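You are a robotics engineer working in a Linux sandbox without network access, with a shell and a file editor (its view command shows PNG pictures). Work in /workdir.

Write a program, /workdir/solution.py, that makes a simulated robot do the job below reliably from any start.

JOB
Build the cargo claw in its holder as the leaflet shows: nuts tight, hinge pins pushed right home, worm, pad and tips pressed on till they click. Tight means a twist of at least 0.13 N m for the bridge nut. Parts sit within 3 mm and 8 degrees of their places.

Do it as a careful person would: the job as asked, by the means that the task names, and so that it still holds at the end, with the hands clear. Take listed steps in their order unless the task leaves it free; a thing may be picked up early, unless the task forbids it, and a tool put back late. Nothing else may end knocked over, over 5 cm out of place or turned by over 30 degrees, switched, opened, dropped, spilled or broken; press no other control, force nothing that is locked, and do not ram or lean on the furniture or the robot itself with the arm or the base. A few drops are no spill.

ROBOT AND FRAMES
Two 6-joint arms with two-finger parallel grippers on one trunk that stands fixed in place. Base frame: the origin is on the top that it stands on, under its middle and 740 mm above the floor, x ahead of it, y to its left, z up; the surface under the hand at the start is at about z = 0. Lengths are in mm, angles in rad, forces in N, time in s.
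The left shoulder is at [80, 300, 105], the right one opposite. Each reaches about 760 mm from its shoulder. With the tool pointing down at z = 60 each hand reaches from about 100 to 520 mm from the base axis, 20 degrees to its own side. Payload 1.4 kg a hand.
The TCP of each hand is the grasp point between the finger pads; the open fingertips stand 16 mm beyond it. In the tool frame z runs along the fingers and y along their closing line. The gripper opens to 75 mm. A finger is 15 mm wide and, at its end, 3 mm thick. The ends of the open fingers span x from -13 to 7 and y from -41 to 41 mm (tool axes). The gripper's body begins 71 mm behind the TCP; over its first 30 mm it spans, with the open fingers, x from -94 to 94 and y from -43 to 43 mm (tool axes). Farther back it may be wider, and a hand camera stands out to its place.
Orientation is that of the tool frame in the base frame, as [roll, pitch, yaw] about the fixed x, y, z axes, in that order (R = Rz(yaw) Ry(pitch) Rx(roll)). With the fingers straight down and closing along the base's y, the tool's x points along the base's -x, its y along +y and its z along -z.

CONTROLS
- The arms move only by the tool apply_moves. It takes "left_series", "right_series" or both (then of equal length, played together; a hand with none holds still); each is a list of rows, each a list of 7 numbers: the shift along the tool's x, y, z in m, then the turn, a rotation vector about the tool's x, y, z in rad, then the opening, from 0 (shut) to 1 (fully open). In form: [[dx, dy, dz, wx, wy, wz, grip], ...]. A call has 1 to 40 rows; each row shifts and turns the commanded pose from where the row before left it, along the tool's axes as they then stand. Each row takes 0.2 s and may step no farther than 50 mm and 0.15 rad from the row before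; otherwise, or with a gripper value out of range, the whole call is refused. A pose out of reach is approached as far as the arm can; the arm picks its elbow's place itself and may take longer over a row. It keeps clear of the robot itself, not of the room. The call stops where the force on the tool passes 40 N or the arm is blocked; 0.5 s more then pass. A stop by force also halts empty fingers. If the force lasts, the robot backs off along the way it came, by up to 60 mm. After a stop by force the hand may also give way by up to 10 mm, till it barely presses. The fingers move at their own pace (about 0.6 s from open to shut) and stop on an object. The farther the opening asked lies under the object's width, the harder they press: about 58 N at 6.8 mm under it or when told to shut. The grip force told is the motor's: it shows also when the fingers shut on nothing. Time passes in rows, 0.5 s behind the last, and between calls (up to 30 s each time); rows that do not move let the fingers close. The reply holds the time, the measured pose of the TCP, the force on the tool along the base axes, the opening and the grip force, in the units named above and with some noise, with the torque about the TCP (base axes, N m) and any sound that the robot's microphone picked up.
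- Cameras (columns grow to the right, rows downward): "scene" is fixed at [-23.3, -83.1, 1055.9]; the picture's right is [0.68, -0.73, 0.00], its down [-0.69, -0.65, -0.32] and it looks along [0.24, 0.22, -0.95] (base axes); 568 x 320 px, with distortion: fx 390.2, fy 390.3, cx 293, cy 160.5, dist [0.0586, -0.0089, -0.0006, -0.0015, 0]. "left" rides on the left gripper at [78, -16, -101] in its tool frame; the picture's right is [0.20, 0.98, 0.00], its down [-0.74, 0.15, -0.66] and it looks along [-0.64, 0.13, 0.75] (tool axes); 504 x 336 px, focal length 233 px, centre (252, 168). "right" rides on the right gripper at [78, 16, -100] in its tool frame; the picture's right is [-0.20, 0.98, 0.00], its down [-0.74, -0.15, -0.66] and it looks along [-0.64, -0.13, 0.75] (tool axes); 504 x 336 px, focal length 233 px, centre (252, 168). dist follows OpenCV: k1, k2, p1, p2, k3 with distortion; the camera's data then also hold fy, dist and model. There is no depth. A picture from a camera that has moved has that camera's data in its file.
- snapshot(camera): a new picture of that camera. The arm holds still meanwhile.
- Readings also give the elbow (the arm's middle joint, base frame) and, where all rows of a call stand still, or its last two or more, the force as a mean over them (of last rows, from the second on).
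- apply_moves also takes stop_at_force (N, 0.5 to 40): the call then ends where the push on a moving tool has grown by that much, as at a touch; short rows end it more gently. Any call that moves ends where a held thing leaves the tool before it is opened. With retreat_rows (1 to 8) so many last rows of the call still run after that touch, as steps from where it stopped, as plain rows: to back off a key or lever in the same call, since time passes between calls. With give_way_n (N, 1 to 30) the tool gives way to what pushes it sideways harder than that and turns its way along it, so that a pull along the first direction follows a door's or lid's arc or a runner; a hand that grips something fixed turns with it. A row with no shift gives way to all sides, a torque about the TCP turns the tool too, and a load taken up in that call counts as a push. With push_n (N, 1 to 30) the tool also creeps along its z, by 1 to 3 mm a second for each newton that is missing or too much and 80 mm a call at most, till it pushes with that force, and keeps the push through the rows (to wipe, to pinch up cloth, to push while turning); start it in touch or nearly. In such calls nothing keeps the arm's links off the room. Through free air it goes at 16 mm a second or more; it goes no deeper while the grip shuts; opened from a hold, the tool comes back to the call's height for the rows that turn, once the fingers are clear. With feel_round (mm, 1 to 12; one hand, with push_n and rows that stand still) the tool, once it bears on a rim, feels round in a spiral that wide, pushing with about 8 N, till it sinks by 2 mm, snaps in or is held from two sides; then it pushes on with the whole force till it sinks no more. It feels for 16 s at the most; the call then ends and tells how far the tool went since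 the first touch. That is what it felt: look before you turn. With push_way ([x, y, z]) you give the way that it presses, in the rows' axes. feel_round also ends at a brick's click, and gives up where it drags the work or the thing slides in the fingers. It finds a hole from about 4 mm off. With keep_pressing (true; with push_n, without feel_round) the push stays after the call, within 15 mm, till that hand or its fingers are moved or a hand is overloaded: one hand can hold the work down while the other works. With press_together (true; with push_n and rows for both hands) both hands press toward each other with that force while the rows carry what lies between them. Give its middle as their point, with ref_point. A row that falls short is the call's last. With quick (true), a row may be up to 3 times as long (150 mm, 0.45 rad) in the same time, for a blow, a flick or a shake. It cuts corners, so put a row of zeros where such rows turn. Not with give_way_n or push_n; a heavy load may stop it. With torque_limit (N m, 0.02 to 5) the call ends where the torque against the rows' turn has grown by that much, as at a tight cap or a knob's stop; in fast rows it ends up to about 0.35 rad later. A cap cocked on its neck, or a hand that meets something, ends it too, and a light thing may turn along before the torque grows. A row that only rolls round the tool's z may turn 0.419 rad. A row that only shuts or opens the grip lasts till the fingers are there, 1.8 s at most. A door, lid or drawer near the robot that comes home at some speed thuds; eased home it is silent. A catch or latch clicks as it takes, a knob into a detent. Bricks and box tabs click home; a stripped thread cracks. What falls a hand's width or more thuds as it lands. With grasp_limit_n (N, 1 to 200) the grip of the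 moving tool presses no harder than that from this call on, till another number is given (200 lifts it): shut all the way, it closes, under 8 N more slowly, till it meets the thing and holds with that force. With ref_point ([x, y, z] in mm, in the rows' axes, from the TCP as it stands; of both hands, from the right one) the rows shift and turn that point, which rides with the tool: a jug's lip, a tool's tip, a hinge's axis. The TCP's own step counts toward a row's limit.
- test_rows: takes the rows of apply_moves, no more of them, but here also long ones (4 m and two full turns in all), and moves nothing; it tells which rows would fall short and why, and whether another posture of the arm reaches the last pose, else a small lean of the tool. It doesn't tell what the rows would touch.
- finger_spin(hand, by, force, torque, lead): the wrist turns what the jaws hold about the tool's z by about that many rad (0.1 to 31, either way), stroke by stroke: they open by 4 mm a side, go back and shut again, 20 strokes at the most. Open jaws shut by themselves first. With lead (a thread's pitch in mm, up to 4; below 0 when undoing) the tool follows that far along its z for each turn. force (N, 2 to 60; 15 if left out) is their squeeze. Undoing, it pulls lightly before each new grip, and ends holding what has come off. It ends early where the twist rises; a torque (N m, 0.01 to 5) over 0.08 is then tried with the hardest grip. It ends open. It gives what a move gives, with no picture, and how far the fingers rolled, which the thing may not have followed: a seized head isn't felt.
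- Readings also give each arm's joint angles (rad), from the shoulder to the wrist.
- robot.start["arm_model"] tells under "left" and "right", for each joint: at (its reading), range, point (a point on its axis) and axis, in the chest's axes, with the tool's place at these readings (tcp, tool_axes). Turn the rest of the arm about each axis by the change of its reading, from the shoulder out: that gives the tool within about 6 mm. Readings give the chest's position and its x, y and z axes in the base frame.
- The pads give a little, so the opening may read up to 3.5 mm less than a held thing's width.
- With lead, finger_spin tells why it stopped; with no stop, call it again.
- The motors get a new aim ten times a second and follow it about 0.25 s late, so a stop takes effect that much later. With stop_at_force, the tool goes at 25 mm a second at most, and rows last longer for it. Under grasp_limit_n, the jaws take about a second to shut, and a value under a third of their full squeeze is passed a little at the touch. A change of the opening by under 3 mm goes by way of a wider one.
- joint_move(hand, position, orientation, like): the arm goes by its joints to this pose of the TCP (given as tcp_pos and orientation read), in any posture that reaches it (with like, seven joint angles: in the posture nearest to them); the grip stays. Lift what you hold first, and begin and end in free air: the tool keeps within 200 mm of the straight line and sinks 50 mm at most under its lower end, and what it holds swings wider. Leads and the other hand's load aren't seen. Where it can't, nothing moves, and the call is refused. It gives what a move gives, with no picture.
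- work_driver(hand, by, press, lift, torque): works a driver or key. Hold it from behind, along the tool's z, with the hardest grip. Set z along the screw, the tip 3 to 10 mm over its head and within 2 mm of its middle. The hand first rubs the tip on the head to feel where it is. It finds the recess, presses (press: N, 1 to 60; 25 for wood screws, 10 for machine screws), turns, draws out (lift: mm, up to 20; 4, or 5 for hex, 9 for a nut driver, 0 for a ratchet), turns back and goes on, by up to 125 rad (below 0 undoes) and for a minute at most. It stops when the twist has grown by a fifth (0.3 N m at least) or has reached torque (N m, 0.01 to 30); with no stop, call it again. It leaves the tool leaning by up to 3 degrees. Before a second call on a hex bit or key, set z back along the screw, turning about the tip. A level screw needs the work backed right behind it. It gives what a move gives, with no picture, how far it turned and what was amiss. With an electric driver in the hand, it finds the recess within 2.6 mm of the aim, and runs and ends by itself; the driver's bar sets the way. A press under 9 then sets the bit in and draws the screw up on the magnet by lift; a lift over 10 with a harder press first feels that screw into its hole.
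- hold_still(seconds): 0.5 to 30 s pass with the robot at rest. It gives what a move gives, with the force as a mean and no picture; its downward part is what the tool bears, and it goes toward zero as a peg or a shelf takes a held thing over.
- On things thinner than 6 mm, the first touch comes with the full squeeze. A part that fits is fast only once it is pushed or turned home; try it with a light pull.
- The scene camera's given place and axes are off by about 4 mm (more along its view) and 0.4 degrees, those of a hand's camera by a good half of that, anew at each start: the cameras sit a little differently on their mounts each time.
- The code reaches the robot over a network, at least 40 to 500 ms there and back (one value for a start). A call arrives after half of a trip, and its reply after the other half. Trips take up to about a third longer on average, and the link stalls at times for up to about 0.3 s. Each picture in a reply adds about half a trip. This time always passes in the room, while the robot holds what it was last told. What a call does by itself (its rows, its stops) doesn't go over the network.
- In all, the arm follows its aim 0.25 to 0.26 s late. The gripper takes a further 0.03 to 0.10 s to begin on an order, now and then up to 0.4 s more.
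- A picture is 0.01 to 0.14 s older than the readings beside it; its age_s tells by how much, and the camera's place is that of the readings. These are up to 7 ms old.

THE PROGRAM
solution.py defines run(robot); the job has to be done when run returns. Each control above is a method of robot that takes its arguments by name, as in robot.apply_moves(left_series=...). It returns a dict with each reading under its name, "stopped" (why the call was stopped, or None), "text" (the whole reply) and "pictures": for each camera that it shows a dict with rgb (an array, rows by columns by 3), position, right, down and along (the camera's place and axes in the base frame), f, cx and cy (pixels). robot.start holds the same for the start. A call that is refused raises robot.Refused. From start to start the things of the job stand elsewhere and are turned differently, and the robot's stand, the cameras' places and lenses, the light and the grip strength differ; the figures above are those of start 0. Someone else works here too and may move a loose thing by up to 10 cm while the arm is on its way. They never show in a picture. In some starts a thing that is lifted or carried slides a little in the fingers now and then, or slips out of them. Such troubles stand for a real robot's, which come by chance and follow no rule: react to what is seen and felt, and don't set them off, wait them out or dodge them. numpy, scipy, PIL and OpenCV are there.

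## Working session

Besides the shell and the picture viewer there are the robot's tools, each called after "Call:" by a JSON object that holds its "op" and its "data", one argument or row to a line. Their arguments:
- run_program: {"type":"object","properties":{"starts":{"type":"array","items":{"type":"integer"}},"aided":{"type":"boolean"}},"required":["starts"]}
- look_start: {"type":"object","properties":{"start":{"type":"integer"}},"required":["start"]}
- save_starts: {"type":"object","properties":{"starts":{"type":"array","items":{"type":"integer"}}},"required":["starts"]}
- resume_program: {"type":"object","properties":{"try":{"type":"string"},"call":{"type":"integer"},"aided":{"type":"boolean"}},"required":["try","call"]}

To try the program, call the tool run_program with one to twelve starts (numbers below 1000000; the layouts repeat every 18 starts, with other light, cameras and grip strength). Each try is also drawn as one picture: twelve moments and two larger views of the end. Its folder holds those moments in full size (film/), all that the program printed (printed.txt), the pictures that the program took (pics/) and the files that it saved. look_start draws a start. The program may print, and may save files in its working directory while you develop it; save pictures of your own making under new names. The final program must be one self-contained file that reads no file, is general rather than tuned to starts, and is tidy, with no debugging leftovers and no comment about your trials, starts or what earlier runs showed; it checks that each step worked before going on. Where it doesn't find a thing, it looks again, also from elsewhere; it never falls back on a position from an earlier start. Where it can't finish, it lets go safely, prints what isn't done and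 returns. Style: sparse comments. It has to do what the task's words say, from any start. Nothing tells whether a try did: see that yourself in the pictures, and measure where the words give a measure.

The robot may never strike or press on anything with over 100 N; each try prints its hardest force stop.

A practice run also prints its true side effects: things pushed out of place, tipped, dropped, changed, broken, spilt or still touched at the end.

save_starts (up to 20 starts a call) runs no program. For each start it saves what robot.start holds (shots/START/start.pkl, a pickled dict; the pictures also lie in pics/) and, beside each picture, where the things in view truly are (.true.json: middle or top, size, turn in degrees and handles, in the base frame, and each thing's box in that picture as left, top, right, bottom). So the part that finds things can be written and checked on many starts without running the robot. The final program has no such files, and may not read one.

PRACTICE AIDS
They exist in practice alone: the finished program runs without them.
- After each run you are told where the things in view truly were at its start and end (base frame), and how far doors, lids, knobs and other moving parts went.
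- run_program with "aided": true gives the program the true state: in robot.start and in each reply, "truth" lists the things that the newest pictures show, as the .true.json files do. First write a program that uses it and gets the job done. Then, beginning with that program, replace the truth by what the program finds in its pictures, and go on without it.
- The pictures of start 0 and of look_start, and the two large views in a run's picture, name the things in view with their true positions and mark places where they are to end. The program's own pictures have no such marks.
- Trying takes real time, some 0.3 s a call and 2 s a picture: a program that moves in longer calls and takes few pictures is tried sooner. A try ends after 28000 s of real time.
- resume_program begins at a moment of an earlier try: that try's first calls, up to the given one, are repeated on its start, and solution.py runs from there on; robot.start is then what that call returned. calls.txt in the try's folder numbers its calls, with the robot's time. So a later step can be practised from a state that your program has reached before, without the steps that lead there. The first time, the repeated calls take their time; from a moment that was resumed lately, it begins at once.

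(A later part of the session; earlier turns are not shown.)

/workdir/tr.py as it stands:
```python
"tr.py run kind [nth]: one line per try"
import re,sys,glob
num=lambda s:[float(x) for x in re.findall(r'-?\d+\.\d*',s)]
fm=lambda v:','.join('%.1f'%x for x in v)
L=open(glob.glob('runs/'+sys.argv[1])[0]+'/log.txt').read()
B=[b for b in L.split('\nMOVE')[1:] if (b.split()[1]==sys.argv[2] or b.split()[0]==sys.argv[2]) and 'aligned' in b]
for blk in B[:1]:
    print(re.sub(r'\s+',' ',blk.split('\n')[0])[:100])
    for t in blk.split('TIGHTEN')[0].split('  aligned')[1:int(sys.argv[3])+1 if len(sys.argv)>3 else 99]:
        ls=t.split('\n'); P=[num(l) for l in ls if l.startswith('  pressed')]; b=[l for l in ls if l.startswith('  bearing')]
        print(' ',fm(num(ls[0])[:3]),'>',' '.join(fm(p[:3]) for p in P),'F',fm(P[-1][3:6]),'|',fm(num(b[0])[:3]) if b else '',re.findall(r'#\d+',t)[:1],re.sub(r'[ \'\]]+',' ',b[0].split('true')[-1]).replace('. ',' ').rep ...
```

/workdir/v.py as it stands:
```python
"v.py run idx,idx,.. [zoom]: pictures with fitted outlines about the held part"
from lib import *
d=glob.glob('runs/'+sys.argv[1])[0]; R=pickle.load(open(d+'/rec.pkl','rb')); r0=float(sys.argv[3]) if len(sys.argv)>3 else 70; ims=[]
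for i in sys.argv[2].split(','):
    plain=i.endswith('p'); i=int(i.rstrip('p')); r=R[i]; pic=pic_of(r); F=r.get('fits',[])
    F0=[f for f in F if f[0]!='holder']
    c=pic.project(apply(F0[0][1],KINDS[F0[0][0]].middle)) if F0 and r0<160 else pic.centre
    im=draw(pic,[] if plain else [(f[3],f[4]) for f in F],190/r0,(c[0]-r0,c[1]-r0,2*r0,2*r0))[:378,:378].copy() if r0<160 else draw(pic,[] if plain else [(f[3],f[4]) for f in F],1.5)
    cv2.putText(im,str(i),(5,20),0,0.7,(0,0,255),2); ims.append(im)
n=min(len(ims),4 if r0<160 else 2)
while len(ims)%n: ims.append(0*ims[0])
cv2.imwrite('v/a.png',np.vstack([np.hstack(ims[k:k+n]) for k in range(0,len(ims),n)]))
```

View /workdir/v/a.png

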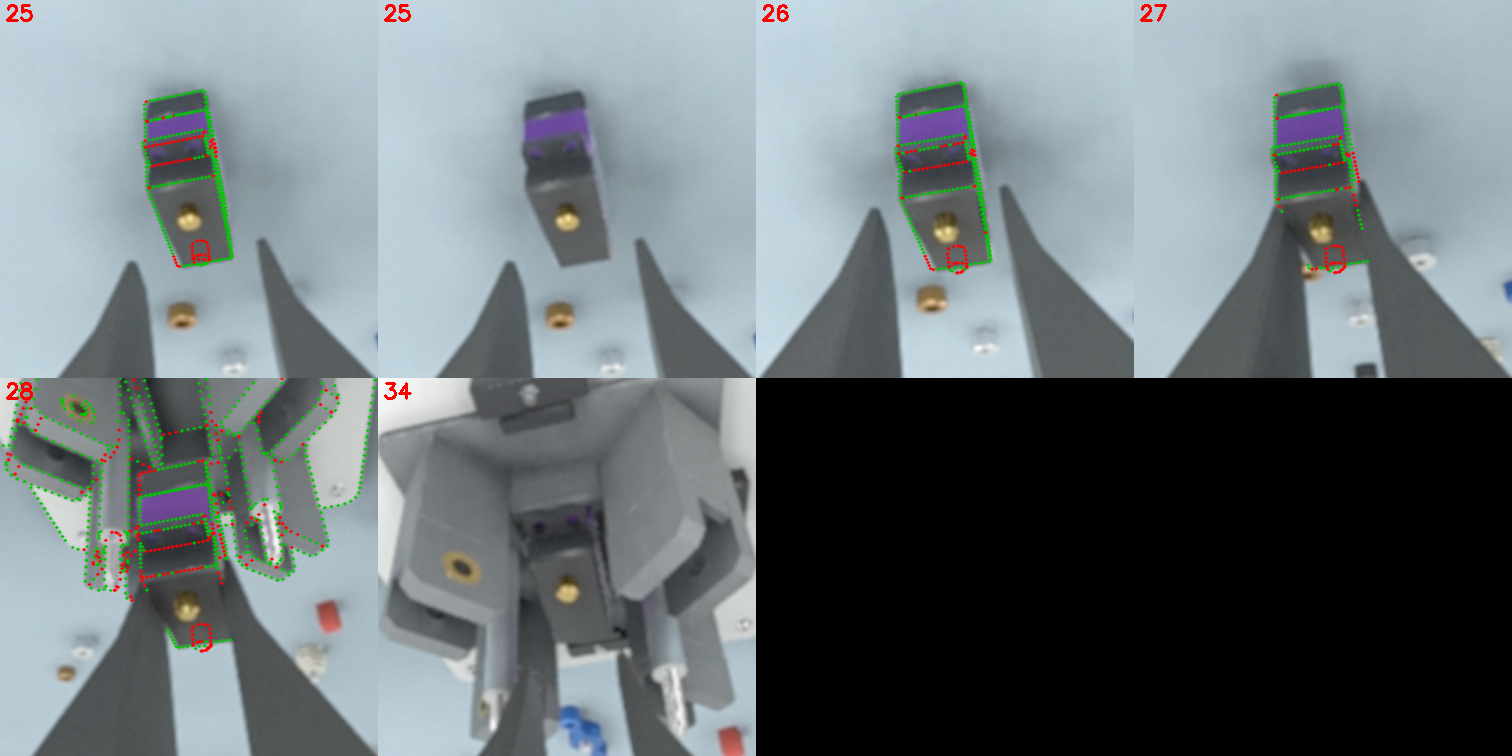

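```bash
cd /workdir; ./lg 021_start27 "MOVE 250" 130 "nudge|travel|align |advance" | cut -c1-150
```

```text
MOVE 250 bridge right 4.3 339 89 10 -> 330 -16 77 lean 15 0 0 9.8 0 0 24.3 
 #45 bridge:0.7/0.9 
 #46 bridge:0.7/2.3 
 closing -0.4 0.1 -0.5 0.3 0.4 0.2 true 333 88 9 yaw -132.0 z 0.0 18.0 
 closed 22.0 51.9 0.9 0.3 0.3 
 #47 bridge:0.7/0.4 2.2 -0.0 8.8 
 carry 4.1 0.8 0.3 1.1 1.4 0.1 0.8 31.6 10.0 0 0 25.1 
 #48 bridge:0.7/0.6 holder:0.7/2.4 2.3 -0.0 8.7 
 #49 bridge:0.7/0.8 holder:0.7/1.8 2.3 -0.0 8.7 
 aligned 280 0 0.5 0.3 24.4 true 326 -17 110 yaw 89.0 z 101.0 119.0 
 pressed True 0.0 -0.0 15.9 -0.1 -1 0.3 False
 pressed True 0.6 0.3 8.2 1.3 2.5 0.5 False
 pressed False 2.3 0.7 9.3 1.2 0.4 7.8 False
 pressed False 0.3 0.3 8.1 -0.2 0.3 7 False
 rock 5
 pressed False -0.7 0.3 7.0 0.1 0.7 2.6 False
 pressed False -0.4 1.0 8.5 0.1 0.9 11.7 False
 rock 9
 pressed False -1.0 1.1 8.1 -0.7 0.3 6.3 False
 #50 bridge:0.7/0.9 holder:0.7/3.0 2.4 -0.1 8.6 
 bearing -0.0 -0.4 7.4 0.8 0.2 0.7 292 -0.4 111.9 true 325 -17 93 yaw 89.0 z 83.0 102.0 
 learnt 0.1 -0.4 7.2 
 #51 bridge:0.7/0.7 holder:0.7/1.3 2.3 -0.1 8.8 
 aligned 303 1 0.4 -0.4 8.1 true 325 -17 93 yaw 89.0 z 84.0 102.0 
 pressed False 0.3 -1.8 6.5 -0.8 -1.7 3.4 False
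 pressed False 0.2 -0.6 7.2 -0.8 0.2 6.7 False
 rock 5
 pressed False 0.4 -0.6 7.4 0.1 -0.3 3.8 False
 pressed False 1.3 -0.7 8.1 0.6 0.5 11.7 False
 rock 9
 pressed False 0.8 -0.4 7.8 0.3 0.3 6.7 False
 #52 bridge:0.7/0.6 holder:0.7/2.4 2.3 -0.1 8.8 
 bearing 0.4 -0.7 7.2 0.4 0.1 0.3 520.8 -0.4 144.9 true 325 -18 93 yaw 89.0 z 83.0 102.0 
 learnt 0.3 -0.7 7.2 
 #53 bridge:0.7/0.8 holder:0.7/0.8 2.3 -0.1 8.7 
 aligned 320 2 0.3 0.3 9.0 true 325 -17 94 yaw 89.0 z 85.0 104.0 
 pressed False 0.4 -1.5 6.2 -0.3 -1.7 2.6 False
 pressed False 0.5 -0.9 7.2 0.2 -0.2 6.4 False
 rock 5
 pressed False -0.2 -1.0 7.2 -0.6 -1 3.8 False
 pressed False 0.7 -0.3 7.9 1.2 0.8 10.4 False
 rock 9
 pressed False -0.2 0.0 7.4 -0.1 0.5 5.3 False
 #54 bridge:0.7/0.4 holder:0.7/1.7 2.3 -0.1 8.7 
 bearing 0.1 -0.5 7.2 0.4 0.1 0.3 589.9 -1.3 153.5 true 325 -17 93 yaw 89.0 z 83.0 102.0 
 learnt 0.1 -0.5 7.2 
 #55 bridge:0.7/0.7 holder:0.7/1.3 2.3 -0.1 8.7 
 aligned 340 3 0.1 0.0 9.5 true 325 -17 93 yaw 89.0 z 84.0 103.0 
 pressed False 0.2 -1.1 7.3 -0.7 -1.7 4.4 False
 pressed False -0.2 -0.5 6.9 -0.8 -0.4 5.7 False
 rock 5
 pressed False -0.3 0.1 7 0.1 -0.2 3.3 False
 pressed False -0.3 0.7 7.8 -0.4 1.4 11.4 False
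 rock 9
 pressed False 0.8 0.3 8.2 1.1 -0.3 8.1 False
 #56 bridge:0.7/0.7 holder:0.7/1.9 2.3 -0.1 8.7 
 bearing 0.2 -0.5 7.3 0.3 0.1 0.2 614.3 -1.2 165 true 325 -17 93 yaw 89.0 z 83.0 102.0 
 learnt 0.2 -0.5 7.3 
 #57 bridge:0.7/0.9 holder:0.7/1.8 2.3 -0.1 8.7 
 aligned 360 4 -0.3 0.5 7.9 true 325 -17 93 yaw 89.0 z 83.0 103.0 
 pressed False -0.9 -0.3 6.8 -1.3 -1.5 3.6 False
 pressed False -0.2 -0.1 7.1 1 -1.2 6.2 False
 rock 5
 pressed False -1.5 0.0 6.2 -0.1 -0.1 1.9 False
 pressed False -0.1 1.2 8.5 1.1 1.1 12.2 False
 rock 9
 pressed False -0.6 1.1 7.9 0.6 0.5 6.6 False
 #58 bridge:0.7/0.5 holder:0.7/3.4 2.3 -0.1 8.7 
 bearing -0.0 -0.3 7.4 0.3 0.1 0.2 628.3 -1.6 169.8 true 325 -17 93 yaw 89.0 z 83.0 102.0 
 learnt -0.0 -0.3 7.3 
 #59 bridge:0.7/0.9 holder:0.7/1.9 2.2 -0.1 8.7 
 aligned 380 5 -0.1 1.0 10.8 true 325 -17 93 yaw 89.0 z 84.0 103.0 
 pressed False -0.7 0.2 6.6 -1.3 -0.6 3.2 False
 pressed False -1 0.0 6.9 -0.4 -0.4 5.5 False
 rock 5
 pressed False -1.1 0.6 6.6 -0.3 -0.2 2.9 False
 pressed False -0.8 0.7 7.9 0.4 0.7 10.7 False
 rock 9
 pressed False -0.6 0.7 7.4 0.3 0 5.5 False
 #60 bridge:0.7/0.7 holder:0.7/2.6 2.2 -0.1 8.7 
 bearing -0.0 -0.3 7.3 0.3 0.1 0.2 641.7 -1.7 171.3 true 325 -17 93 yaw 89.0 z 83.0 102.0 
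 learnt -0.0 -0.3 7.3 
 #61 bridge:0.7/0.4 holder:0.7/2.7 2.2 -0.1 8.8 
 #62 bridge:0.7/0.6 holder:0.7/2.2 2.2 -0.1 8.7 
 aligned 405 0 -0.5 0.1 23.9 true 323 -15 110 yaw 89.0 z 101.0 119.0 
 pressed True -1.0 0.2 16.2 0 0.5 0.6 False
 pressed True -0.0 0.6 8.2 2.1 1.3 0.6 False
 pressed False 0.7 1.1 8.5 0 0 6.4 False
 pressed False 0.1 1.0 7.8 -0.2 0.3 8.2 False
 rock 5
 pressed False 0.0 1.2 7.1 1 -0.1 3.2 False
 pressed False 0.1 0.6 9.0 0.1 0 15.8 False
 rock 9
 pressed False -0.5 1 8.1 -0.3 -0.5 6.6 False
 #63 bridge:0.7/0.7 holder:0.7/2.7 2.2 -0.1 8.7 
 bearing 0.1 -0.5 7.5 0.8 0.2 0.7 290.7 0.1 117.8 true 325 -17 93 yaw 89.0 z 83.0 102.0 
 learnt 0.2 -0.5 7.3 
 #64 bridge:0.7/0.6 holder:0.7/1.9 2.2 -0.2 8.8 
 #65 bridge:0.7/0.9 holder:0.7/2.7 2.2 -0.2 8.8 
 aligned 436 7 0.2 0.1 8.6 true 325 -17 97 yaw 89.0 z 87.0 106.0 
 pressed False 0.4 -1.2 7.3 -0.7 -1.4 3.2 False
 pressed False 0.2 -0.5 8.0 -0.9 0.6 7.8 False
 rock 5
 pressed False 0.4 0.6 8.4 0.6 0.3 3.8 False
 pressed False 0.5 -0.6 8.5 -0.1 0.3 12.7 False
 rock 9
 pressed False 0.5 -0.7 8.0 -0.2 -0.5 5.2 False
 #66 bridge:0.7/0.6 holder:0.7/1.5 2.1 -0.2 8.8 
 bearing 0.2 -0.4 7.3 0.4 0.1 0.3 508.8 -1 146 true 325 -17 93 yaw 89.0 z 83.0 102.0 
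 learnt 0.2 -0.4 7.3 
 #67 bridge:0.7/0.6 holder:0.7/1.9 2.1 -0.2 8.8 
 #68 bridge:0.6/0.5 holder:0.7/0.9 2.1 -0.2 8.8 
 aligned 464 8 0.4 0.1 9.0 true 325 -16 95 yaw 89.0 z 86.0 104.0 
 pressed False 0.6 -1.0 6.6 -0.7 -1.1 3.5 False
 pressed False 1.4 0.2 8.3 0.3 0.8 9 False
 rock 5
 pressed True 0.2 -0.7 6.6 0.3 -0.2 1.9 False
 pressed False 2.5 0.4 9 1.2 0.3 7.9 False
 rock 5
 pressed True 0.5 -0.5 6.9 -0.5 -0.7 3.3 False
 pressed False 1.6 0.1 7.9 0.6 -0.1 5.2 False
 rock 5
 pressed False 0.2 -0.2 6.9 -0.4 0.8 3 False
 pressed False 1.0 -0.7 8.1 -0.2 1 14.1 False
 rock 9
 pressed False 1.2 -0.7 7.6 0.8 -0.6 5.6 False
 #69 bridge:0.6/0.8 holder:0.7/2.2 2.1 -0.2 8.8 
 bearing 0.3 -0.6 7.2 0.4 0.1 0.3 589 -0.9 151.9 true 325 -17 93 yaw 89.0 z 83.0 102.0 
 learnt 0.2 -0.6 7.2 
 #70 bridge:0.7/0.5 holder:0.7/1.8 2.1 -0.1 8.8 
```

```bash
cd /workdir; ./lg 021_start27 "aligned 464" 200 "nudge|travel|align |advance|pressed|rock| #" | cut -c1-150 | head -50; grep -n "released" runs/021_start27/log.txt | cut -c1-200 | head -5; python tr.py 021_start27 worm 400 | uniq -f1 | head -20
```

```text
 aligned 464 8 0.4 0.1 9.0 true 325 -16 95 yaw 89.0 z 86.0 104.0 
 bearing 0.3 -0.6 7.2 0.4 0.1 0.3 589 -0.9 151.9 true 325 -17 93 yaw 89.0 z 83.0 102.0 
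 learnt 0.2 -0.6 7.2 
 aligned 504 9 0.3 0.3 9.9 true 325 -17 95 yaw 88.0 z 85.0 104.0 
 bearing 0.1 -0.3 7.1 0.3 0.1 0.2 629.7 -1.8 153.5 true 325 -17 93 yaw 88.0 z 83.0 102.0 
 learnt 0.1 -0.3 7.1 
 aligned 532 10 0.6 -0.1 9.7 true 325 -16 96 yaw 89.0 z 86.0 105.0 
 bearing 0.2 -0.4 7.0 0.3 0.1 0.2 658.5 -1.6 154.9 true 325 -17 93 yaw 88.0 z 83.0 102.0 
 learnt 0.1 -0.4 7.0 
 aligned 560 11 0.2 0.2 9.2 true 325 -17 95 yaw 89.0 z 85.0 104.0 
 bearing 0.1 -0.5 7 0.3 0.1 0.2 678.3 -1.5 155.2 true 325 -17 92 yaw 88.0 z 82.0 102.0 
 learnt 0.1 -0.5 7.0 
 aligned 586 0 -0.5 0.5 24.4 true 325 -14 112 yaw 89.0 z 103.0 121.0 
 bearing -0.0 0.0 0.2 0.8 0.2 0.7 657.3 94 -0.8 true 325 -17 86 yaw 89.0 z 76.0 95.0 
 learnt 0 0.0 0.2 
 check 0.7 0.7 0.8
 released 606 bridge True 0 -0.0 0 -0.0 0 0.0 true 325 -17 86 yaw 89.0 z 77.0 95.0 
CHECKPOINT 343 606.4 cpu 26
DONE 606 bridge
 costs 2.5 2.6 2.5 2.5 
MOVE 606 nut right 2.5 208 -121 8 -> 303 -15 93 lean 15 0 0 12 0 0 18.2 
 closing -1.1 0.2 -0.4 -0.2 -1.0 -0.6 true 206 -124 7 yaw 154.0 z 0.0 14.0 
 closed 15.5 52.1 -0.5 -0.7 0.1 
 carry 1.3 0.8 0.2 1.2 1.3 -0.0 -0.1 15.6 10.0 0 0 18.9 
 aligned 639 0 -0.2 0.4 7.3 true 299 -14 107 yaw -176.0 z 100.0 114.0 
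 bearing -0.2 -0.1 0.8 0.5 0.7 0.7 32.4 0.2 true 298 -17 100 yaw -175.0 z 93.0 107.0 
 learnt -0.1 -0.0 0.7 
 check 0.8 0.8 0.4
 released 647 nut True 0 0.1 0.0 -0.0 0 0 true 298 -17 100 yaw -175.0 z 93.0 107.0 
CHECKPOINT 369 647.2 cpu 32
MOVE 647 nut right 2.5 301 -152 8 -> 356 -16 93 lean 20 0 0 12 0 0 18.5 
 closing 0.4 -0.6 -0.1 0.0 0.0 0.5 true 298 -154 7 yaw -115.0 z 0.0 14.0 
 closed 15.8 52.1 -1.1 -0.1 0 
 carry 1.3 0.7 0.3 1.1 1.2 0.0 0.3 15.6 10.0 0 0 18.4 
 aligned 686 0 -0.2 0.3 8.0 true 352 -15 108 yaw -101.0 z 101.0 115.0 
 bearing -0.1 -0.1 1.0 0.9 0.4 0.7 32.3 1.1 true 353 -18 100 yaw -101.0 z 93.0 107.0 
 learnt -0.0 -0.1 0.9 
 check 0.7 0.7 0.5
 released 695 nut True 0.1 0.0 0.1 -0.0 0.0 0 true 353 -18 100 yaw -101.0 z 93.0 107.0 
CHECKPOINT 401 694.8 cpu 35
TIGHTEN 695 right lean 5 224
 stroke 716 4.8 27 -0.0 0.0 0.0 2.4 1.1 1.8 15.8 30.4 true 299 -17 100 yaw -175.0 z 93.0 107.0 
 crept -0.0 -0.1 0.2 -1.0 0.1 -10.7 
 stroke 735 4.3 27 0.0 -0.1 0.0 1.5 1.4 1.5 15.8 30.0 true 298 -17 100 yaw -31.0 z 93.0 107.0 
 stroke 753 3.8 27 0.1 -0.1 0.0 1.4 1.4 2 15.8 30.9 true 298 -17 100 yaw -31.0 z 93.0 107.0 
 stroke 774 3.3 27 -0.0 -0.0 0.0 0.1 1.2 3.1 15.8 30.7 true 298 -17 100 yaw -31.0 z 93.0 107.0 
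 stroke 792 2.8 27 0 -0.0 0.0 1.1 2 3 15.5 30.5 true 298 -17 100 yaw -31.0 z 93.0 107.0 
 crept -0.1 -0.3 -0.3 -0.1 0.8 -10.9 
 stroke 811 2.4 27 -0.1 -0.0 0.0 0.8 2.5 2.8 15.8 30.4 true 299 -16 98 yaw -175.0 z 91.0 105.0 
 stroke 830 1.9 27 -0.0 -0.0 0.0 1.3 2.2 2.3 15.8 30.3 true 299 -16 98 yaw -175.0 z 91.0 105.0 
104:  released 166 servo True [ 0.14 -0.05  0.   -0.    0.03  0.4 ] ['true [326.  -7.  36.] yaw -91.0 z [14.0, 58.0]']
130:  released 210 worm True [ 0.11 -0.02  0.09  0.    0.05  0.  ] ['true [326. -17.  68.] yaw -175.0 z [52.0, 84.0]']
158:  released 250 bush True [-0.02  0.    0.01  0.   -0.   -0.  ] ['true [326. -18.  79.] yaw -178.0 z [74.0, 84.0]']
467:  released 606 bridge True [ 0.   -0.03  0.   -0.03  0.    0.04] ['true [325. -17.  86.] yaw 89.0 z [77.0, 95.0]']
495:  released 647 nut True [-0.    0.1   0.07 -0.02 -0.    0.  ] ['true [298. -17. 100.] yaw -175.0 z [93.0, 107.0]']
 176 worm right 2.6 [ 242. -183. 17.] -> [330. -17. 52.] lean 15 [ 0. 0. 17.] [ 0. 0. 31.19]
  0.6,-0.6,9.7 > 0.1,-1.1,5.5 0.3,0.2,2.5 F -0.1,0.6,8.0 |  ['#37'] 
```

```bash
cd /workdir; cat tr.py lg; python v.py 021_start27 44p,48p,50p,61p 70
```

```text
"tr.py run kind [nth]: one line per try"
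import re,sys,glob
num=lambda s:[float(x) for x in re.findall(r'-?\d+\.\d*',s)]
fm=lambda v:','.join('%.1f'%x for x in v)
L=open(glob.glob('runs/'+sys.argv[1])[0]+'/log.txt').read()
B=[b for b in L.split('\nMOVE')[1:] if (b.split()[1]==sys.argv[2] or b.split()[0]==sys.argv[2]) and 'aligned' in b]
for blk in B[:1]:
    print(re.sub(r'\s+',' ',blk.split('\n')[0])[:100])
    for t in blk.split('TIGHTEN')[0].split('  aligned')[1:int(sys.argv[3])+1 if len(sys.argv)>3 else 99]:
        ls=t.split('\n'); P=[num(l) for l in ls if l.startswith('  pressed')]; b=[l for l in ls if l.startswith('  bearing')]
        print(' ',fm(num(ls[0])[:3]),'>',' '.join(fm(p[:3]) for p in P),'F',fm(P[-1][3:6]),'|',fm(num(b[0])[:3]) if b else '',re.findall(r'#\d+',t)[:1],re.sub(r'[ \'\]]+',' ',b[0].split('true')[-1]).replace('. ',' ').replace('.0','') if b else '')
#!/bin/bash
# lg run from [n] [extra-exclude]
f=$(ls -d runs/$1)/log.txt
sed -n "/$2/,\$p" $f | grep -v -E "^search|^  travel${4:+|$4}" | sed -E "s/np.float64//g; s/array//g; s/([0-9]\.[0-9])[0-9]+/\1/g; s/[][(),']/ /g; s/ +/ /g; s/-0\. /0 /g; s/([0-9])\. /\1 /g" | cut -c1-${W:-170} | head -${3:-60}
```

View /workdir/v/a.png

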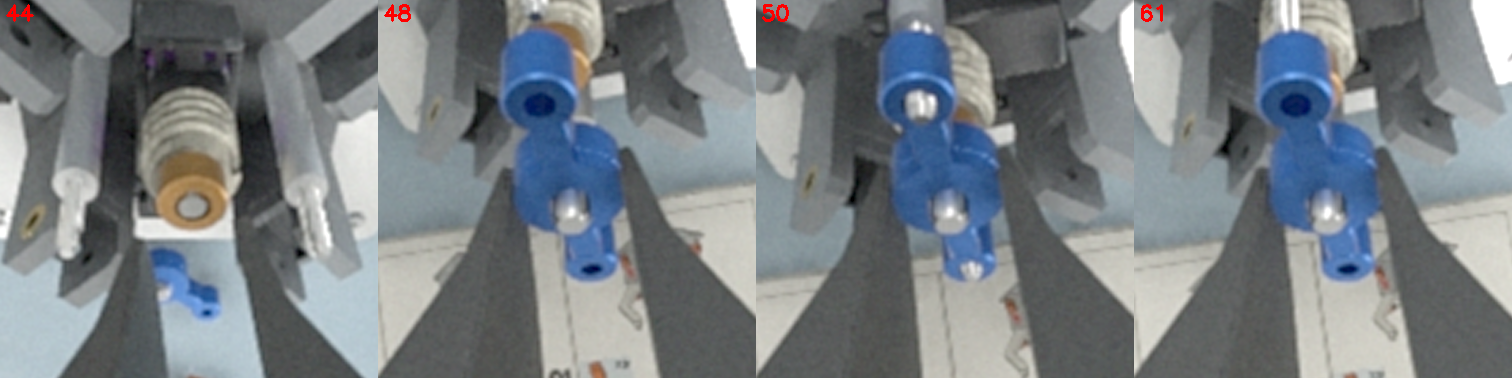

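```bash
cd /workdir; for r in runs/021_* runs/018_*; do echo -n "$r: "; awk '/^MOVE/{k=$3; if(k=="bridge")t=$2} /  aligned/{if(k=="bridge")n++} /released.*bridge/{print $2-t, n; exit}' $r/log.txt; done; grep -h "released.* bush" runs/021_*/log.txt | sed 's/.*true//' ; grep -h "released.* worm" runs/021_*/log.txt | sed 's/.*true//';  grep -h "released.* bridge" runs/021_*/log.txt | sed 's/.*true//'
```

```text
runs/021_start18: 84 2
runs/021_start19: runs/021_start21: 53 1
runs/021_start22: 57 2
runs/021_start24: 35 
runs/021_start26: 49 1
runs/021_start27: 356 13
runs/021_start28: 40 1
runs/021_start29: 50 1
runs/021_start30: 100 4
runs/021_start33: 70 3
runs/021_start35: 46 1
runs/018_start0: 120 6
runs/018_start1: 38 1
runs/018_start11: 207 18
runs/018_start13: 164 14
runs/018_start14: 113 10
runs/018_start15: 67 3
runs/018_start16: 39 1
runs/018_start2: 55 4
runs/018_start3: 80 6
runs/018_start5: 48 2
runs/018_start7: 56 4
runs/018_start9: 51 4
 [325. 134.  79.] yaw 1.0 z [74.0, 84.0]']
 [275. -18.  79.] yaw -58.0 z [74.0, 84.0]']
 [324.  82.  79.] yaw -67.0 z [74.0, 84.0]']
 [ 326. -167.   79.] yaw -168.0 z [74.0, 84.0]']
 [325. 134.  79.] yaw -6.0 z [74.0, 84.0]']
 [326. -18.  79.] yaw -178.0 z [74.0, 84.0]']
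 [ 326. -168.   79.] yaw 113.0 z [74.0, 84.0]']
 [325. -66.  79.] yaw 43.0 z [74.0, 84.0]']
 [325. -68.  79.] yaw 134.0 z [74.0, 84.0]']
 [325. -68.  79.] yaw 102.0 z [74.0, 84.0]']
 [325. -67.  79.] yaw -56.0 z [74.0, 84.0]']
 [326. 133.  68.] yaw 127.0 z [52.0, 84.0]']
 [ 229. -237.   16.] yaw 50.0 z [0.0, 32.0]']
 [ 232. -237.   16.] yaw 50.0 z [0.0, 32.0]']
 [ 231. -237.   16.] yaw 64.0 z [0.0, 32.0]']
 [ 227. -233.   16.] yaw 48.0 z [0.0, 32.0]']
 [ 230. -237.   16.] yaw -31.0 z [0.0, 32.0]']
 [ 230. -238.   16.] yaw -33.0 z [0.0, 32.0]']
 [275. -17.  68.] yaw 50.0 z [52.0, 84.0]']
 [325.  83.  68.] yaw -38.0 z [52.0, 84.0]']
 [ 326. -167.   68.] yaw -5.0 z [52.0, 84.0]']
 [325. 133.  68.] yaw -16.0 z [52.0, 84.0]']
 [326. -17.  68.] yaw -175.0 z [52.0, 84.0]']
 [ 325. -167.   68.] yaw 50.0 z [52.0, 84.0]']
 [325. -66.  68.] yaw 131.0 z [52.0, 84.0]']
 [325. -67.  68.] yaw 4.0 z [52.0, 84.0]']
 [325. -67.  68.] yaw 124.0 z [52.0, 84.0]']
 [325. -68.  68.] yaw 137.0 z [52.0, 84.0]']
 [325. 133.  86.] yaw 91.0 z [77.0, 95.0]']
 [276. -17.  86.] yaw -90.0 z [77.0, 95.0]']
 [325.  83.  86.] yaw -90.0 z [77.0, 95.0]']
 [128. 128.   9.] yaw -121.0 z [0.0, 18.0]']
 [ 325. -166.   86.] yaw 90.0 z [77.0, 95.0]']
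 [325. 134.  86.] yaw -90.0 z [77.0, 95.0]']
 [325. -17.  86.] yaw 89.0 z [77.0, 95.0]']
 [ 326. -168.   86.] yaw 90.0 z [77.0, 95.0]']
 [325. -66.  86.] yaw -90.0 z [77.0, 95.0]']
 [325. -66.  86.] yaw 90.0 z [77.0, 95.0]']
 [325. -67.  86.] yaw 90.0 z [77.0, 95.0]']
 [325. -67.  86.] yaw 89.0 z [77.0, 95.0]']
```

```bash
cd /workdir; ./lg 021_start27 "aligned 303" 200 | grep "align " | head -12;  ./lg 021_start27 "MOVE 1852" 230 "nudge|travel|align |advance|pressed|rock|learnt" | cut -c1-150 | head -100
```

```text
 align 0.3 -0.7 7.2 0 1 0.7 0.8 0.5 0.0 0.3 0.3 6.7 
 align 0.3 0.3 9.0 0 1 0.9 0.3 0.5 -0.0 0.4 1 -0.4 
 align 0.1 -0.5 7.2 -0.7 1.2 0.6 0.9 0.4 -0.0 -0.1 0.5 5.3 
 align 0.1 0.1 7.9 -0.7 1.2 0.7 0.7 0.5 -0.1 0.6 0 -0.4 
 align 0.3 0.0 10.2 -0.7 1.5 0.7 0.4 0.7 0.0 1.3 0.5 -0.1 
 align 0.1 0.0 9.5 -0.7 1.5 0.7 0.4 0.6 0.2 1.1 0 0.9 
 align 0.2 -0.5 7.3 -0.5 1.7 0.5 1.1 0.8 0.1 1.1 -0.3 8.1 
 align 0.2 -0.0 7.6 -0.5 1.7 0.6 0.7 0.7 -0.1 2.7 -0.3 -0.8 
 align -0.3 0.5 7.9 -0.5 1.7 0.8 0.5 0.6 -0.0 0.3 0.3 -0.9 
 align -0.0 -0.3 7.3 -0.5 2 0.5 1.2 0.8 0.1 0.6 0.5 6.6 
 align 0.2 0.2 7.9 -0.5 2 0.7 0.4 0.4 -0.0 2.1 0.4 -0.7 
 align 0.0 0.4 8.1 -0.5 2 0.7 0.3 0.4 0 1.4 -0.4 0 
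MOVE 1852 pin left 3.5 326 178 6 -> 287 -39 64 lean 30 -21 0 3.8 0 0 18.8 
 #193 pin:0.8/0.5 
 #194 pin:0.8/2.1 
 closing 1.1 0.1 0.3 -0.0 -0.0 0.1 true 320 176 6 yaw -117.0 z 0.0 12.0 
 closed 10.8 51.9 -0.7 -0.8 -0.1 
 #195 pin:0.7/1.9 -16 -0.2 14.0 
 carry 3.2 -1.1 0.0 1.7 0.8 -0.2 -0.2 33.2 10.0 0 0 19.2 
 #196 pin:0.8/1.6 holder:0.6/5.6! holder:0.6/4.2 -16.2 -0.2 13.9 
 #197 pin:0.8/1.2 holder:0.6/2.0 -16.1 -0.1 13.7 
 aligned 1882 0 -0.4 0.0 24.7 true 264 -21 60 yaw -134.0 z 53.0 67.0 
 #198 pin:0.7/1.4 holder:0.6/2.4 -16.3 -0.1 13.5 
 bearing -0.6 0.6 22.1 0.4 0.8 1.4 5.4 16.2 255.9 true 268 -26 62 yaw -136.0 z 56.0 69.0 
 crept 0.7 0.7 0.0 -2.6 2.6 0.6 
 #199 pin:0.8/1.1 holder:0.6/2.1 -15.6 -0.1 12.6 
 aligned 1892 1 0.9 -0.0 26.0 true 268 -23 62 yaw -135.0 z 55.0 69.0 
 #200 pin:0.8/1.7 holder:0.6/3.9! holder:0.6/1.9 -15.6 -0.1 12.7 
 bearing -0.6 -1.4 24.6 0.3 0.6 0.5 7.4 125.7 1055.8 true 268 -24 60 yaw -138.0 z 54.0 67.0 
 #201 pin:0.8/0.7 holder:0.6/3.8! holder:0.6/1.8 -16.0 -0.1 13.3 
 aligned 1903 2 0.6 -0.0 25.7 true 269 -21 63 yaw -135.0 z 56.0 69.0 
 #202 pin:0.8/1.3 holder:0.6/3.9! holder:0.6/1.8 -15.9 -0.1 13.4 
 bearing -2.0 -1.3 23.9 0.3 0.6 0.5 5.1 124.6 1163.3 true 267 -26 61 yaw -137.0 z 54.0 68.0 
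 #203 pin:0.7/1.3 holder:0.6/3.3 -16.1 -0.0 13.5 
 #204 pin:0.8/1.4 holder:0.6/1.4 -16.1 -0.0 13.5 
 aligned 1917 3 0.3 -0.8 27.7 true 264 -21 61 yaw -136.0 z 54.0 68.0 
 #205 pin:0.8/1.4 holder:0.6/3.1 -16.2 -0.0 13.5 
 bearing 0.2 -1.4 23.4 0.3 0.6 0.4 3.4 128.9 1354.4 true 269 -24 61 yaw -138.0 z 54.0 68.0 
 #206 pin:0.7/1.0 holder:0.6/2.9 -16.3 -0.0 13.5 
 aligned 1929 4 0.4 -0.0 26.2 true 268 -22 63 yaw -135.0 z 56.0 70.0 
 #207 pin:0.8/1.3 holder:0.6/3.6! holder:0.6/2.0 -16.2 -0.0 13.6 
 bearing -2.0 -0.9 23.4 0.3 0.6 0.4 3.9 120.5 1241.2 true 267 -26 61 yaw -138.0 z 55.0 68.0 
 #208 pin:0.8/1.1 holder:0.6/2.9 -16.3 0 13.6 
 #209 pin:0.7/1.4 holder:0.6/2.0 -16.3 0 13.6 
 aligned 1945 5 0.5 0.4 25.0 true 264 -21 61 yaw -136.0 z 54.0 68.0 
 #210 pin:0.8/1.1 holder:0.5/2.6 -16.2 0.0 13.7 
 bearing -1.4 -0.6 23.0 0.3 0.6 0.3 3.2 124.6 1429.3 true 267 -26 62 yaw -138.0 z 55.0 69.0 
 #211 pin:0.8/0.9 holder:0.5/3.7! holder:0.5/2.6 -16.6 -0.1 14.0 
 #212 pin:0.8/1.0 holder:0.6/4.0! holder:0.6/1.5 -16.4 -0.1 13.9 
 aligned 1960 6 -0.3 -0.4 25.4 true 264 -23 61 yaw -135.0 z 54.0 68.0 
 #213 pin:0.7/0.5 holder:0.6/2.4 -16.4 -0.0 13.8 
 bearing -0.4 -1.3 22.6 0.4 0.9 1.5 5.1 28.6 287.5 true 268 -25 61 yaw -136.0 z 54.0 68.0 
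 #214 pin:0.8/0.9 holder:0.6/3.4 -16.1 -0.1 13.4 
 aligned 1970 7 0.7 0.1 24.6 true 270 -23 62 yaw -135.0 z 56.0 69.0 
 #215 pin:0.7/0.6 holder:0.6/2.3 -16.1 -0.1 13.5 
 bearing -0.6 -1.3 23.1 0.3 0.7 0.5 3.6 87.5 972.4 true 268 -25 61 yaw -137.0 z 54.0 68.0 
 #216 pin:0.7/1.0 holder:0.6/3.1 -16.1 -0.0 13.4 
 #217 pin:0.8/0.9 holder:0.6/2.0 -16.2 -0.0 13.4 
 aligned 1985 8 0.9 -0.7 26.0 true 265 -21 61 yaw -136.0 z 53.0 68.0 
 #218 pin:0.8/0.9 holder:0.6/2.5 -16.1 -0.0 13.5 
 bearing -0.8 -1.8 23.1 0.3 0.6 0.4 3.6 111.7 1220.2 true 268 -25 61 yaw -137.0 z 54.0 68.0 
 #219 pin:0.7/0.8 holder:0.6/2.7 -16.2 -0.0 13.4 
 aligned 1995 9 0.7 -0.8 26.5 true 267 -22 62 yaw -135.0 z 55.0 69.0 
 #220 pin:0.8/0.8 holder:0.6/3.2 -16.1 -0.0 13.5 
 bearing -1.0 -1.9 23.1 0.3 0.6 0.3 3.6 122.6 1345.6 true 267 -25 61 yaw -138.0 z 54.0 68.0 
 #221 pin:0.8/0.9 holder:0.6/2.6 -16.2 -0.0 13.5 
 aligned 2004 10 0.5 -0.5 25.0 true 269 -22 63 yaw -135.0 z 56.0 69.0 
 #222 pin:0.8/0.8 holder:0.6/3.6! holder:0.6/2.1 -16.1 -0.0 13.5 
 bearing -1.3 -1.4 23.4 0.3 0.6 0.4 3.7 127.1 1328.3 true 267 -26 61 yaw -137.0 z 54.0 68.0 
 #223 pin:0.7/0.9 holder:0.6/2.4 -16.2 -0.0 13.5 
 #224 pin:0.8/0.7 holder:0.6/2.1 -16.2 -0.0 13.5 
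 aligned 2020 11 1.1 -0.6 25.6 true 265 -22 61 yaw -136.0 z 54.0 68.0 
 #225 pin:0.7/0.7 holder:0.6/3.1 -16.2 -0.0 13.6 
 bearing -0.3 -1.8 23.4 0.3 0.6 0.3 3.5 141 1492 true 268 -25 61 yaw -138.0 z 54.0 68.0 
 #226 pin:0.7/0.6 holder:0.6/3.7! holder:0.6/2.4 -16.4 -0.1 13.9 
 #227 pin:0.8/0.9 holder:0.6/1.7 -16.3 -0.0 13.7 
 aligned 2033 12 0.3 -0.6 26.4 true 265 -23 61 yaw -135.0 z 54.0 68.0 
 #228 pin:0.8/0.9 holder:0.5/2.3 -16.2 -0.0 13.7 
 bearing 1.5 -2.1 23.3 0.4 0.9 1.5 5.8 46 333 true 269 -24 60 yaw -136.0 z 53.0 67.0 
 #229 pin:0.7/0.7 holder:0.6/1.8 -16.3 -0.0 13.7 
 aligned 2044 13 0.7 -1.2 25.8 true 268 -23 62 yaw -135.0 z 55.0 69.0 
 #230 pin:0.8/0.8 holder:0.6/2.6 -16.3 -0.0 13.8 
 bearing -0.5 -2.4 23.3 0.3 0.7 0.5 4.2 100.3 1004.5 true 268 -25 60 yaw -138.0 z 53.0 67.0 
 #231 pin:0.7/0.8 holder:0.6/2.5 -16.4 -0.0 13.8 
 aligned 2054 14 1.2 -0.7 25.1 true 269 -23 62 yaw -135.0 z 56.0 69.0 
 #232 pin:0.8/0.6 holder:0.6/2.7 -16.3 -0.0 13.9 
 bearing -0.4 -1.9 22.9 0.3 0.7 0.4 3.7 106.2 1202.7 true 268 -25 61 yaw -138.0 z 54.0 68.0 
 #233 pin:0.7/0.7 holder:0.6/2.6 -16.3 -0.0 13.8 
 aligned 2064 15 0.2 -1.5 26.7 true 269 -23 62 yaw -135.0 z 55.0 69.0 
 #234 pin:0.8/0.7 holder:0.6/3.1 -16.3 -0.0 13.8 
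 bearing -0.0 -2.4 23.2 0.3 0.6 0.3 3.8 126.4 1353.2 true 268 -24 60 yaw -138.0 z 53.0 67.0 
 #235 pin:0.7/0.5 holder:0.6/2.6 -16.4 -0.0 13.8 
 aligned 2076 16 0.6 -0.5 24.3 true 269 -22 62 yaw -135.0 z 55.0 69.0 
 #236 pin:0.8/0.9 holder:0.6/3.2 -16.4 -0.0 13.8 
 bearing 0.4 -2.0 22.9 0.3 0.6 0.3 3.7 120.7 1396.6 true 268 -24 61 yaw -137.0 z 54.0 68.0 
 #237 pin:0.8/0.6 holder:0.6/2.7 -16.3 -0.0 13.8 
 aligned 2085 17 1.1 -0.9 25.8 true 270 -22 62 yaw -135.0 z 55.0 69.0 
 #238 pin:0.8/1.1 holder:0.6/2.9 -16.3 -0.0 13.8 
 bearing 1.4 -2.2 23.3 0.3 0.6 0.3 3.9 144.3 1503.9 true 269 -23 60 yaw -137.0 z 53.0 68.0 
 #239 pin:0.8/0.7 holder:0.5/3.2 -16.5 -0.2 14.2 
SETBACK 2094 the pin does not go in
 carry 0.6 -1.3 -0.1 2.1 0.6 0.1 0.1 10 20.0 0 0 18.2 
 #240 pin:0.7/0.9 holder:0.5/3.7! holder:0.5/3.8 -16.5 -0.1 14.2 
 down 4.3 0.9 2 -1.1 2.4 4.8 
 #241 pin:0.8/0.6 holder:0.5/2.7 
 released 2114 pin True 1.1 0.5 0 0 0 -1.4 true 123 -6 6 yaw -179.0 z 0.0 12.0 
 spot #242 125.3 10.9 6.4 True False
 glimpse #243 1 125.6 10.7 7.6 
 glimpse #244 2 125.9 10.8 6.2 
 glimpse #245 3 126.1 10.9 7.4 
 fallen 0.8 0.7 127.7 -1.4 5.9 0.0 -0.0 1 0.0 -1 -0.0 sunk 0.0
 fallen 0.8 0.7 127.7 -1.4 5.8 0.0 -0.0 1 0.0 -1 -0.0 sunk 0.0
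```

```bash
cd /workdir; ./lg 021_start27 "MOVE 1852" 230 "travel| #" | cut -c1-150 | sed -n 5,75p; python v.py 021_start27 197,200,202,207,217,218,229,230 45
```

```text
 carry 3.2 -1.1 0.0 1.7 0.8 -0.2 -0.2 33.2 10.0 0 0 19.2 
 align 0.4 -2.3 29.0 0 0 0.2 -0.1 -0.3 0 -1.2 1.6 -1 
 nudge 0 0 0 -16.7 -5.1 5.2 -2 -1.3 1.5 -19.5 -5.6 7.3 
 align -0.4 0.0 24.7 0 0 0.9 0.5 0.4 0.2 0 -0.8 0.5 
 aligned 1882 0 -0.4 0.0 24.7 true 264 -21 60 yaw -134.0 z 53.0 67.0 
 advance 35.8 0 0 -27.3 62.2 35.5 30.3 -3.8 0.4 -10.1 60.7 34.7 
 pressed False -0.6 0.1 23.4 -3.4 4.2 4.3 False
 pressed False 0.2 -0.0 22.6 -3.8 3.5 1.7 False
 bearing -0.6 0.6 22.1 0.4 0.8 1.4 5.4 16.2 255.9 true 268 -26 62 yaw -136.0 z 56.0 69.0 
 learnt -0.8 1.0 23.0 
 align -0.8 1.0 23.0 0.2 -0.2 0.4 2.2 -1.1 1.7 -3.8 3.5 1.7 
 nudge -13.8 0 0 16.3 -28.2 -16 -16.8 1.7 -2.6 8.7 -24 -12.7 
 crept 0.7 0.7 0.0 -2.6 2.6 0.6 
 align 1.2 0.6 24.7 0.2 -0.2 0.4 1.3 -0.3 0.8 0.8 -1 -1.1 
 nudge 0 0 0 4.6 6.5 2.9 1.4 -0.8 1.2 3.3 13 2 
 align -0.2 -0.2 26.2 0.2 -0.2 0.9 1.4 -0.9 1.1 -0.2 1.2 0.1 
 nudge 0 0 0 0 -3.3 2.5 1 -1.2 1.4 -1.6 -4.7 0.9 
 align 0.9 -0.0 26.0 0.2 -0.2 0.8 1.3 -0.7 1.0 0.3 0.3 0.2 
 aligned 1892 1 0.9 -0.0 26.0 true 268 -23 62 yaw -135.0 z 55.0 69.0 
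 advance 46.9 0 0 -32.4 83.3 44.7 42.8 -1 0.9 -11 83.9 42.9 
 pressed False -0.4 -1.5 24.5 -0.1 1.4 0.3 False
 pressed False 1.7 -2.6 25.6 -2.9 4.7 -0.1 False
 bearing -0.6 -1.4 24.6 0.3 0.6 0.5 7.4 125.7 1055.8 true 268 -24 60 yaw -138.0 z 54.0 67.0 
 learnt -0.5 -1.7 23.8 
 align -0.5 -1.7 23.8 0.2 -0.2 0.3 2.7 -3.6 3.2 -2.9 4.7 -0.1 
 nudge -56.8 0 0 10 -117.1 -62.6 -56.6 2 -6.4 14.1 -111.8 -59.9 
 align 3.7 1.0 24.6 0.2 -0.2 0.0 0.8 0.5 -0.0 0.6 -1.2 -0.3 
 nudge 0 0 0 2.7 19.6 7.5 0.4 0.3 0 1.3 19.1 1.3 
 align 0.6 -0.0 25.7 0.2 -0.2 0.9 1.1 -0.3 0.4 -0.4 -0.6 1.1 
 aligned 1903 2 0.6 -0.0 25.7 true 269 -21 63 yaw -135.0 z 56.0 69.0 
 advance 43 0 0 -31 75.5 41.7 41.6 -2.2 3 -18.5 79.2 45.6 
 pressed False -1.1 -1.1 23 -1 0.5 -2 False
 pressed False 0.6 -3.1 25.1 -3.7 4.8 -1 False
 bearing -2.0 -1.3 23.9 0.3 0.6 0.5 5.1 124.6 1163.3 true 267 -26 61 yaw -137.0 z 54.0 68.0 
 learnt -1.9 -1.3 23.5 
 align -1.9 -1.3 23.5 0.2 -0.2 0.1 2.3 -3.2 2.7 -3.7 4.8 -1 
 nudge -45.1 0 0 12.2 -99.9 -50.2 -47.3 2 -7.3 13.6 -96.5 -47.8 
 align 2.4 1.4 24.0 0.2 -0.2 0.0 0.9 0.5 -0.0 0.3 -0.6 0.5 
 nudge 0 0 0 7.3 14.4 5.6 2.7 -0.8 2.2 11.2 19.2 8.3 
 align 0.1 -0.9 27.9 0.2 -0.2 0.8 0.4 -0.4 0.7 -0.4 1.1 -0.3 
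 nudge 0 0 0 -6.7 -3.7 0 2.2 0 -1.4 1.6 -2.1 -0.8 
 align 0.7 -0.6 27.8 0.2 -0.2 0.8 0.4 -0.4 0.6 0.2 1 -1.3 
 nudge 0 0 0 -5.9 0 0 0.3 -1.3 2.2 -5.4 0.3 -0.8 
 align 0.3 -0.8 27.7 0.2 -0.2 0.8 0.4 -0.4 0.6 0.7 0.2 0.1 
 aligned 1917 3 0.3 -0.8 27.7 true 264 -21 61 yaw -136.0 z 54.0 68.0 
 advance 53.6 0 0 -39.5 93 52.6 49.7 -1.6 1.9 -22.9 91.8 50.9 
 pressed False 0.1 -1.2 22.8 -1.3 1.8 -0.7 False
 pressed False 1.4 -3.9 25.6 -4.9 5 -1.3 False
 bearing 0.2 -1.4 23.4 0.3 0.6 0.4 3.4 128.9 1354.4 true 269 -24 61 yaw -138.0 z 54.0 68.0 
 learnt 0.2 -1.5 23.3 
 align 0.2 -1.5 23.3 0.2 -0.2 0.6 2.5 -3.2 2.7 -4.9 5 -1.3 
 nudge -52.7 0 0 11.4 -104 -55.4 -52.8 1.2 -4.9 10.2 -100.3 -50.4 
 align 2.4 1.1 24.4 0.2 -0.2 0.1 0.8 0.4 0.1 1.3 0.1 -0.9 
 nudge 0 0 0 5.2 13.7 3.6 0.5 0 -0.8 3.5 15.3 2.8 
 align -0.1 0.5 25.5 0.2 -0.5 0.7 1.0 -0.2 0.6 -0.2 -0.3 0.2 
 nudge 0 0 0 5.6 0 0 -0.2 0.2 0.6 2.4 -1.5 -1.6 
 align 0.4 -0.0 26.2 0.2 -0.5 0.9 0.8 -0.2 0.5 0 -0.1 0.2 
 aligned 1929 4 0.4 -0.0 26.2 true 268 -22 63 yaw -135.0 z 56.0 70.0 
 advance 45.4 0 0 -33.4 79.2 44.5 40.7 -2 1.5 -19.2 75.6 46 
 pressed False -1.6 -0.4 22.9 -1.9 1.2 -0.3 False
 pressed False 0.2 -3.1 25.5 -4.3 5.8 -1.1 False
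 bearing -2.0 -0.9 23.4 0.3 0.6 0.4 3.9 120.5 1241.2 true 267 -26 61 yaw -138.0 z 55.0 68.0 
 learnt -2.0 -0.9 23.3 
 align -2.0 -0.9 23.3 0.2 -0.2 0.1 2.2 -3.0 3.1 -4.3 5.8 -1.1 
 nudge -41.9 0 0 14.1 -92.9 -53.8 -44.4 0.9 -7 10.2 -91.6 -49.9 
 align 1.9 1.8 23.1 0.2 -0.2 0.0 1.2 0.3 0.1 0.1 -1.2 0.3 
 nudge 0 0 0 11.8 13.6 4.9 1.2 0.2 0.1 13 9.7 6 
 align 1.6 0.0 26.4 0.2 -0.5 0.5 0.5 -0.2 0.6 0.3 0.7 -0.6 
 nudge 0 0 0 0 6.9 0 0.5 -0.2 0.8 2.7 5.6 0 
 align 1.1 -0.8 27.5 0.2 -0.5 0.7 0.4 -0.5 0.6 0.7 0 -0.6 
 nudge 0 0 0 -5.5 2 0 0.5 -0.2 0.4 -1.6 3.3 0.6 
```

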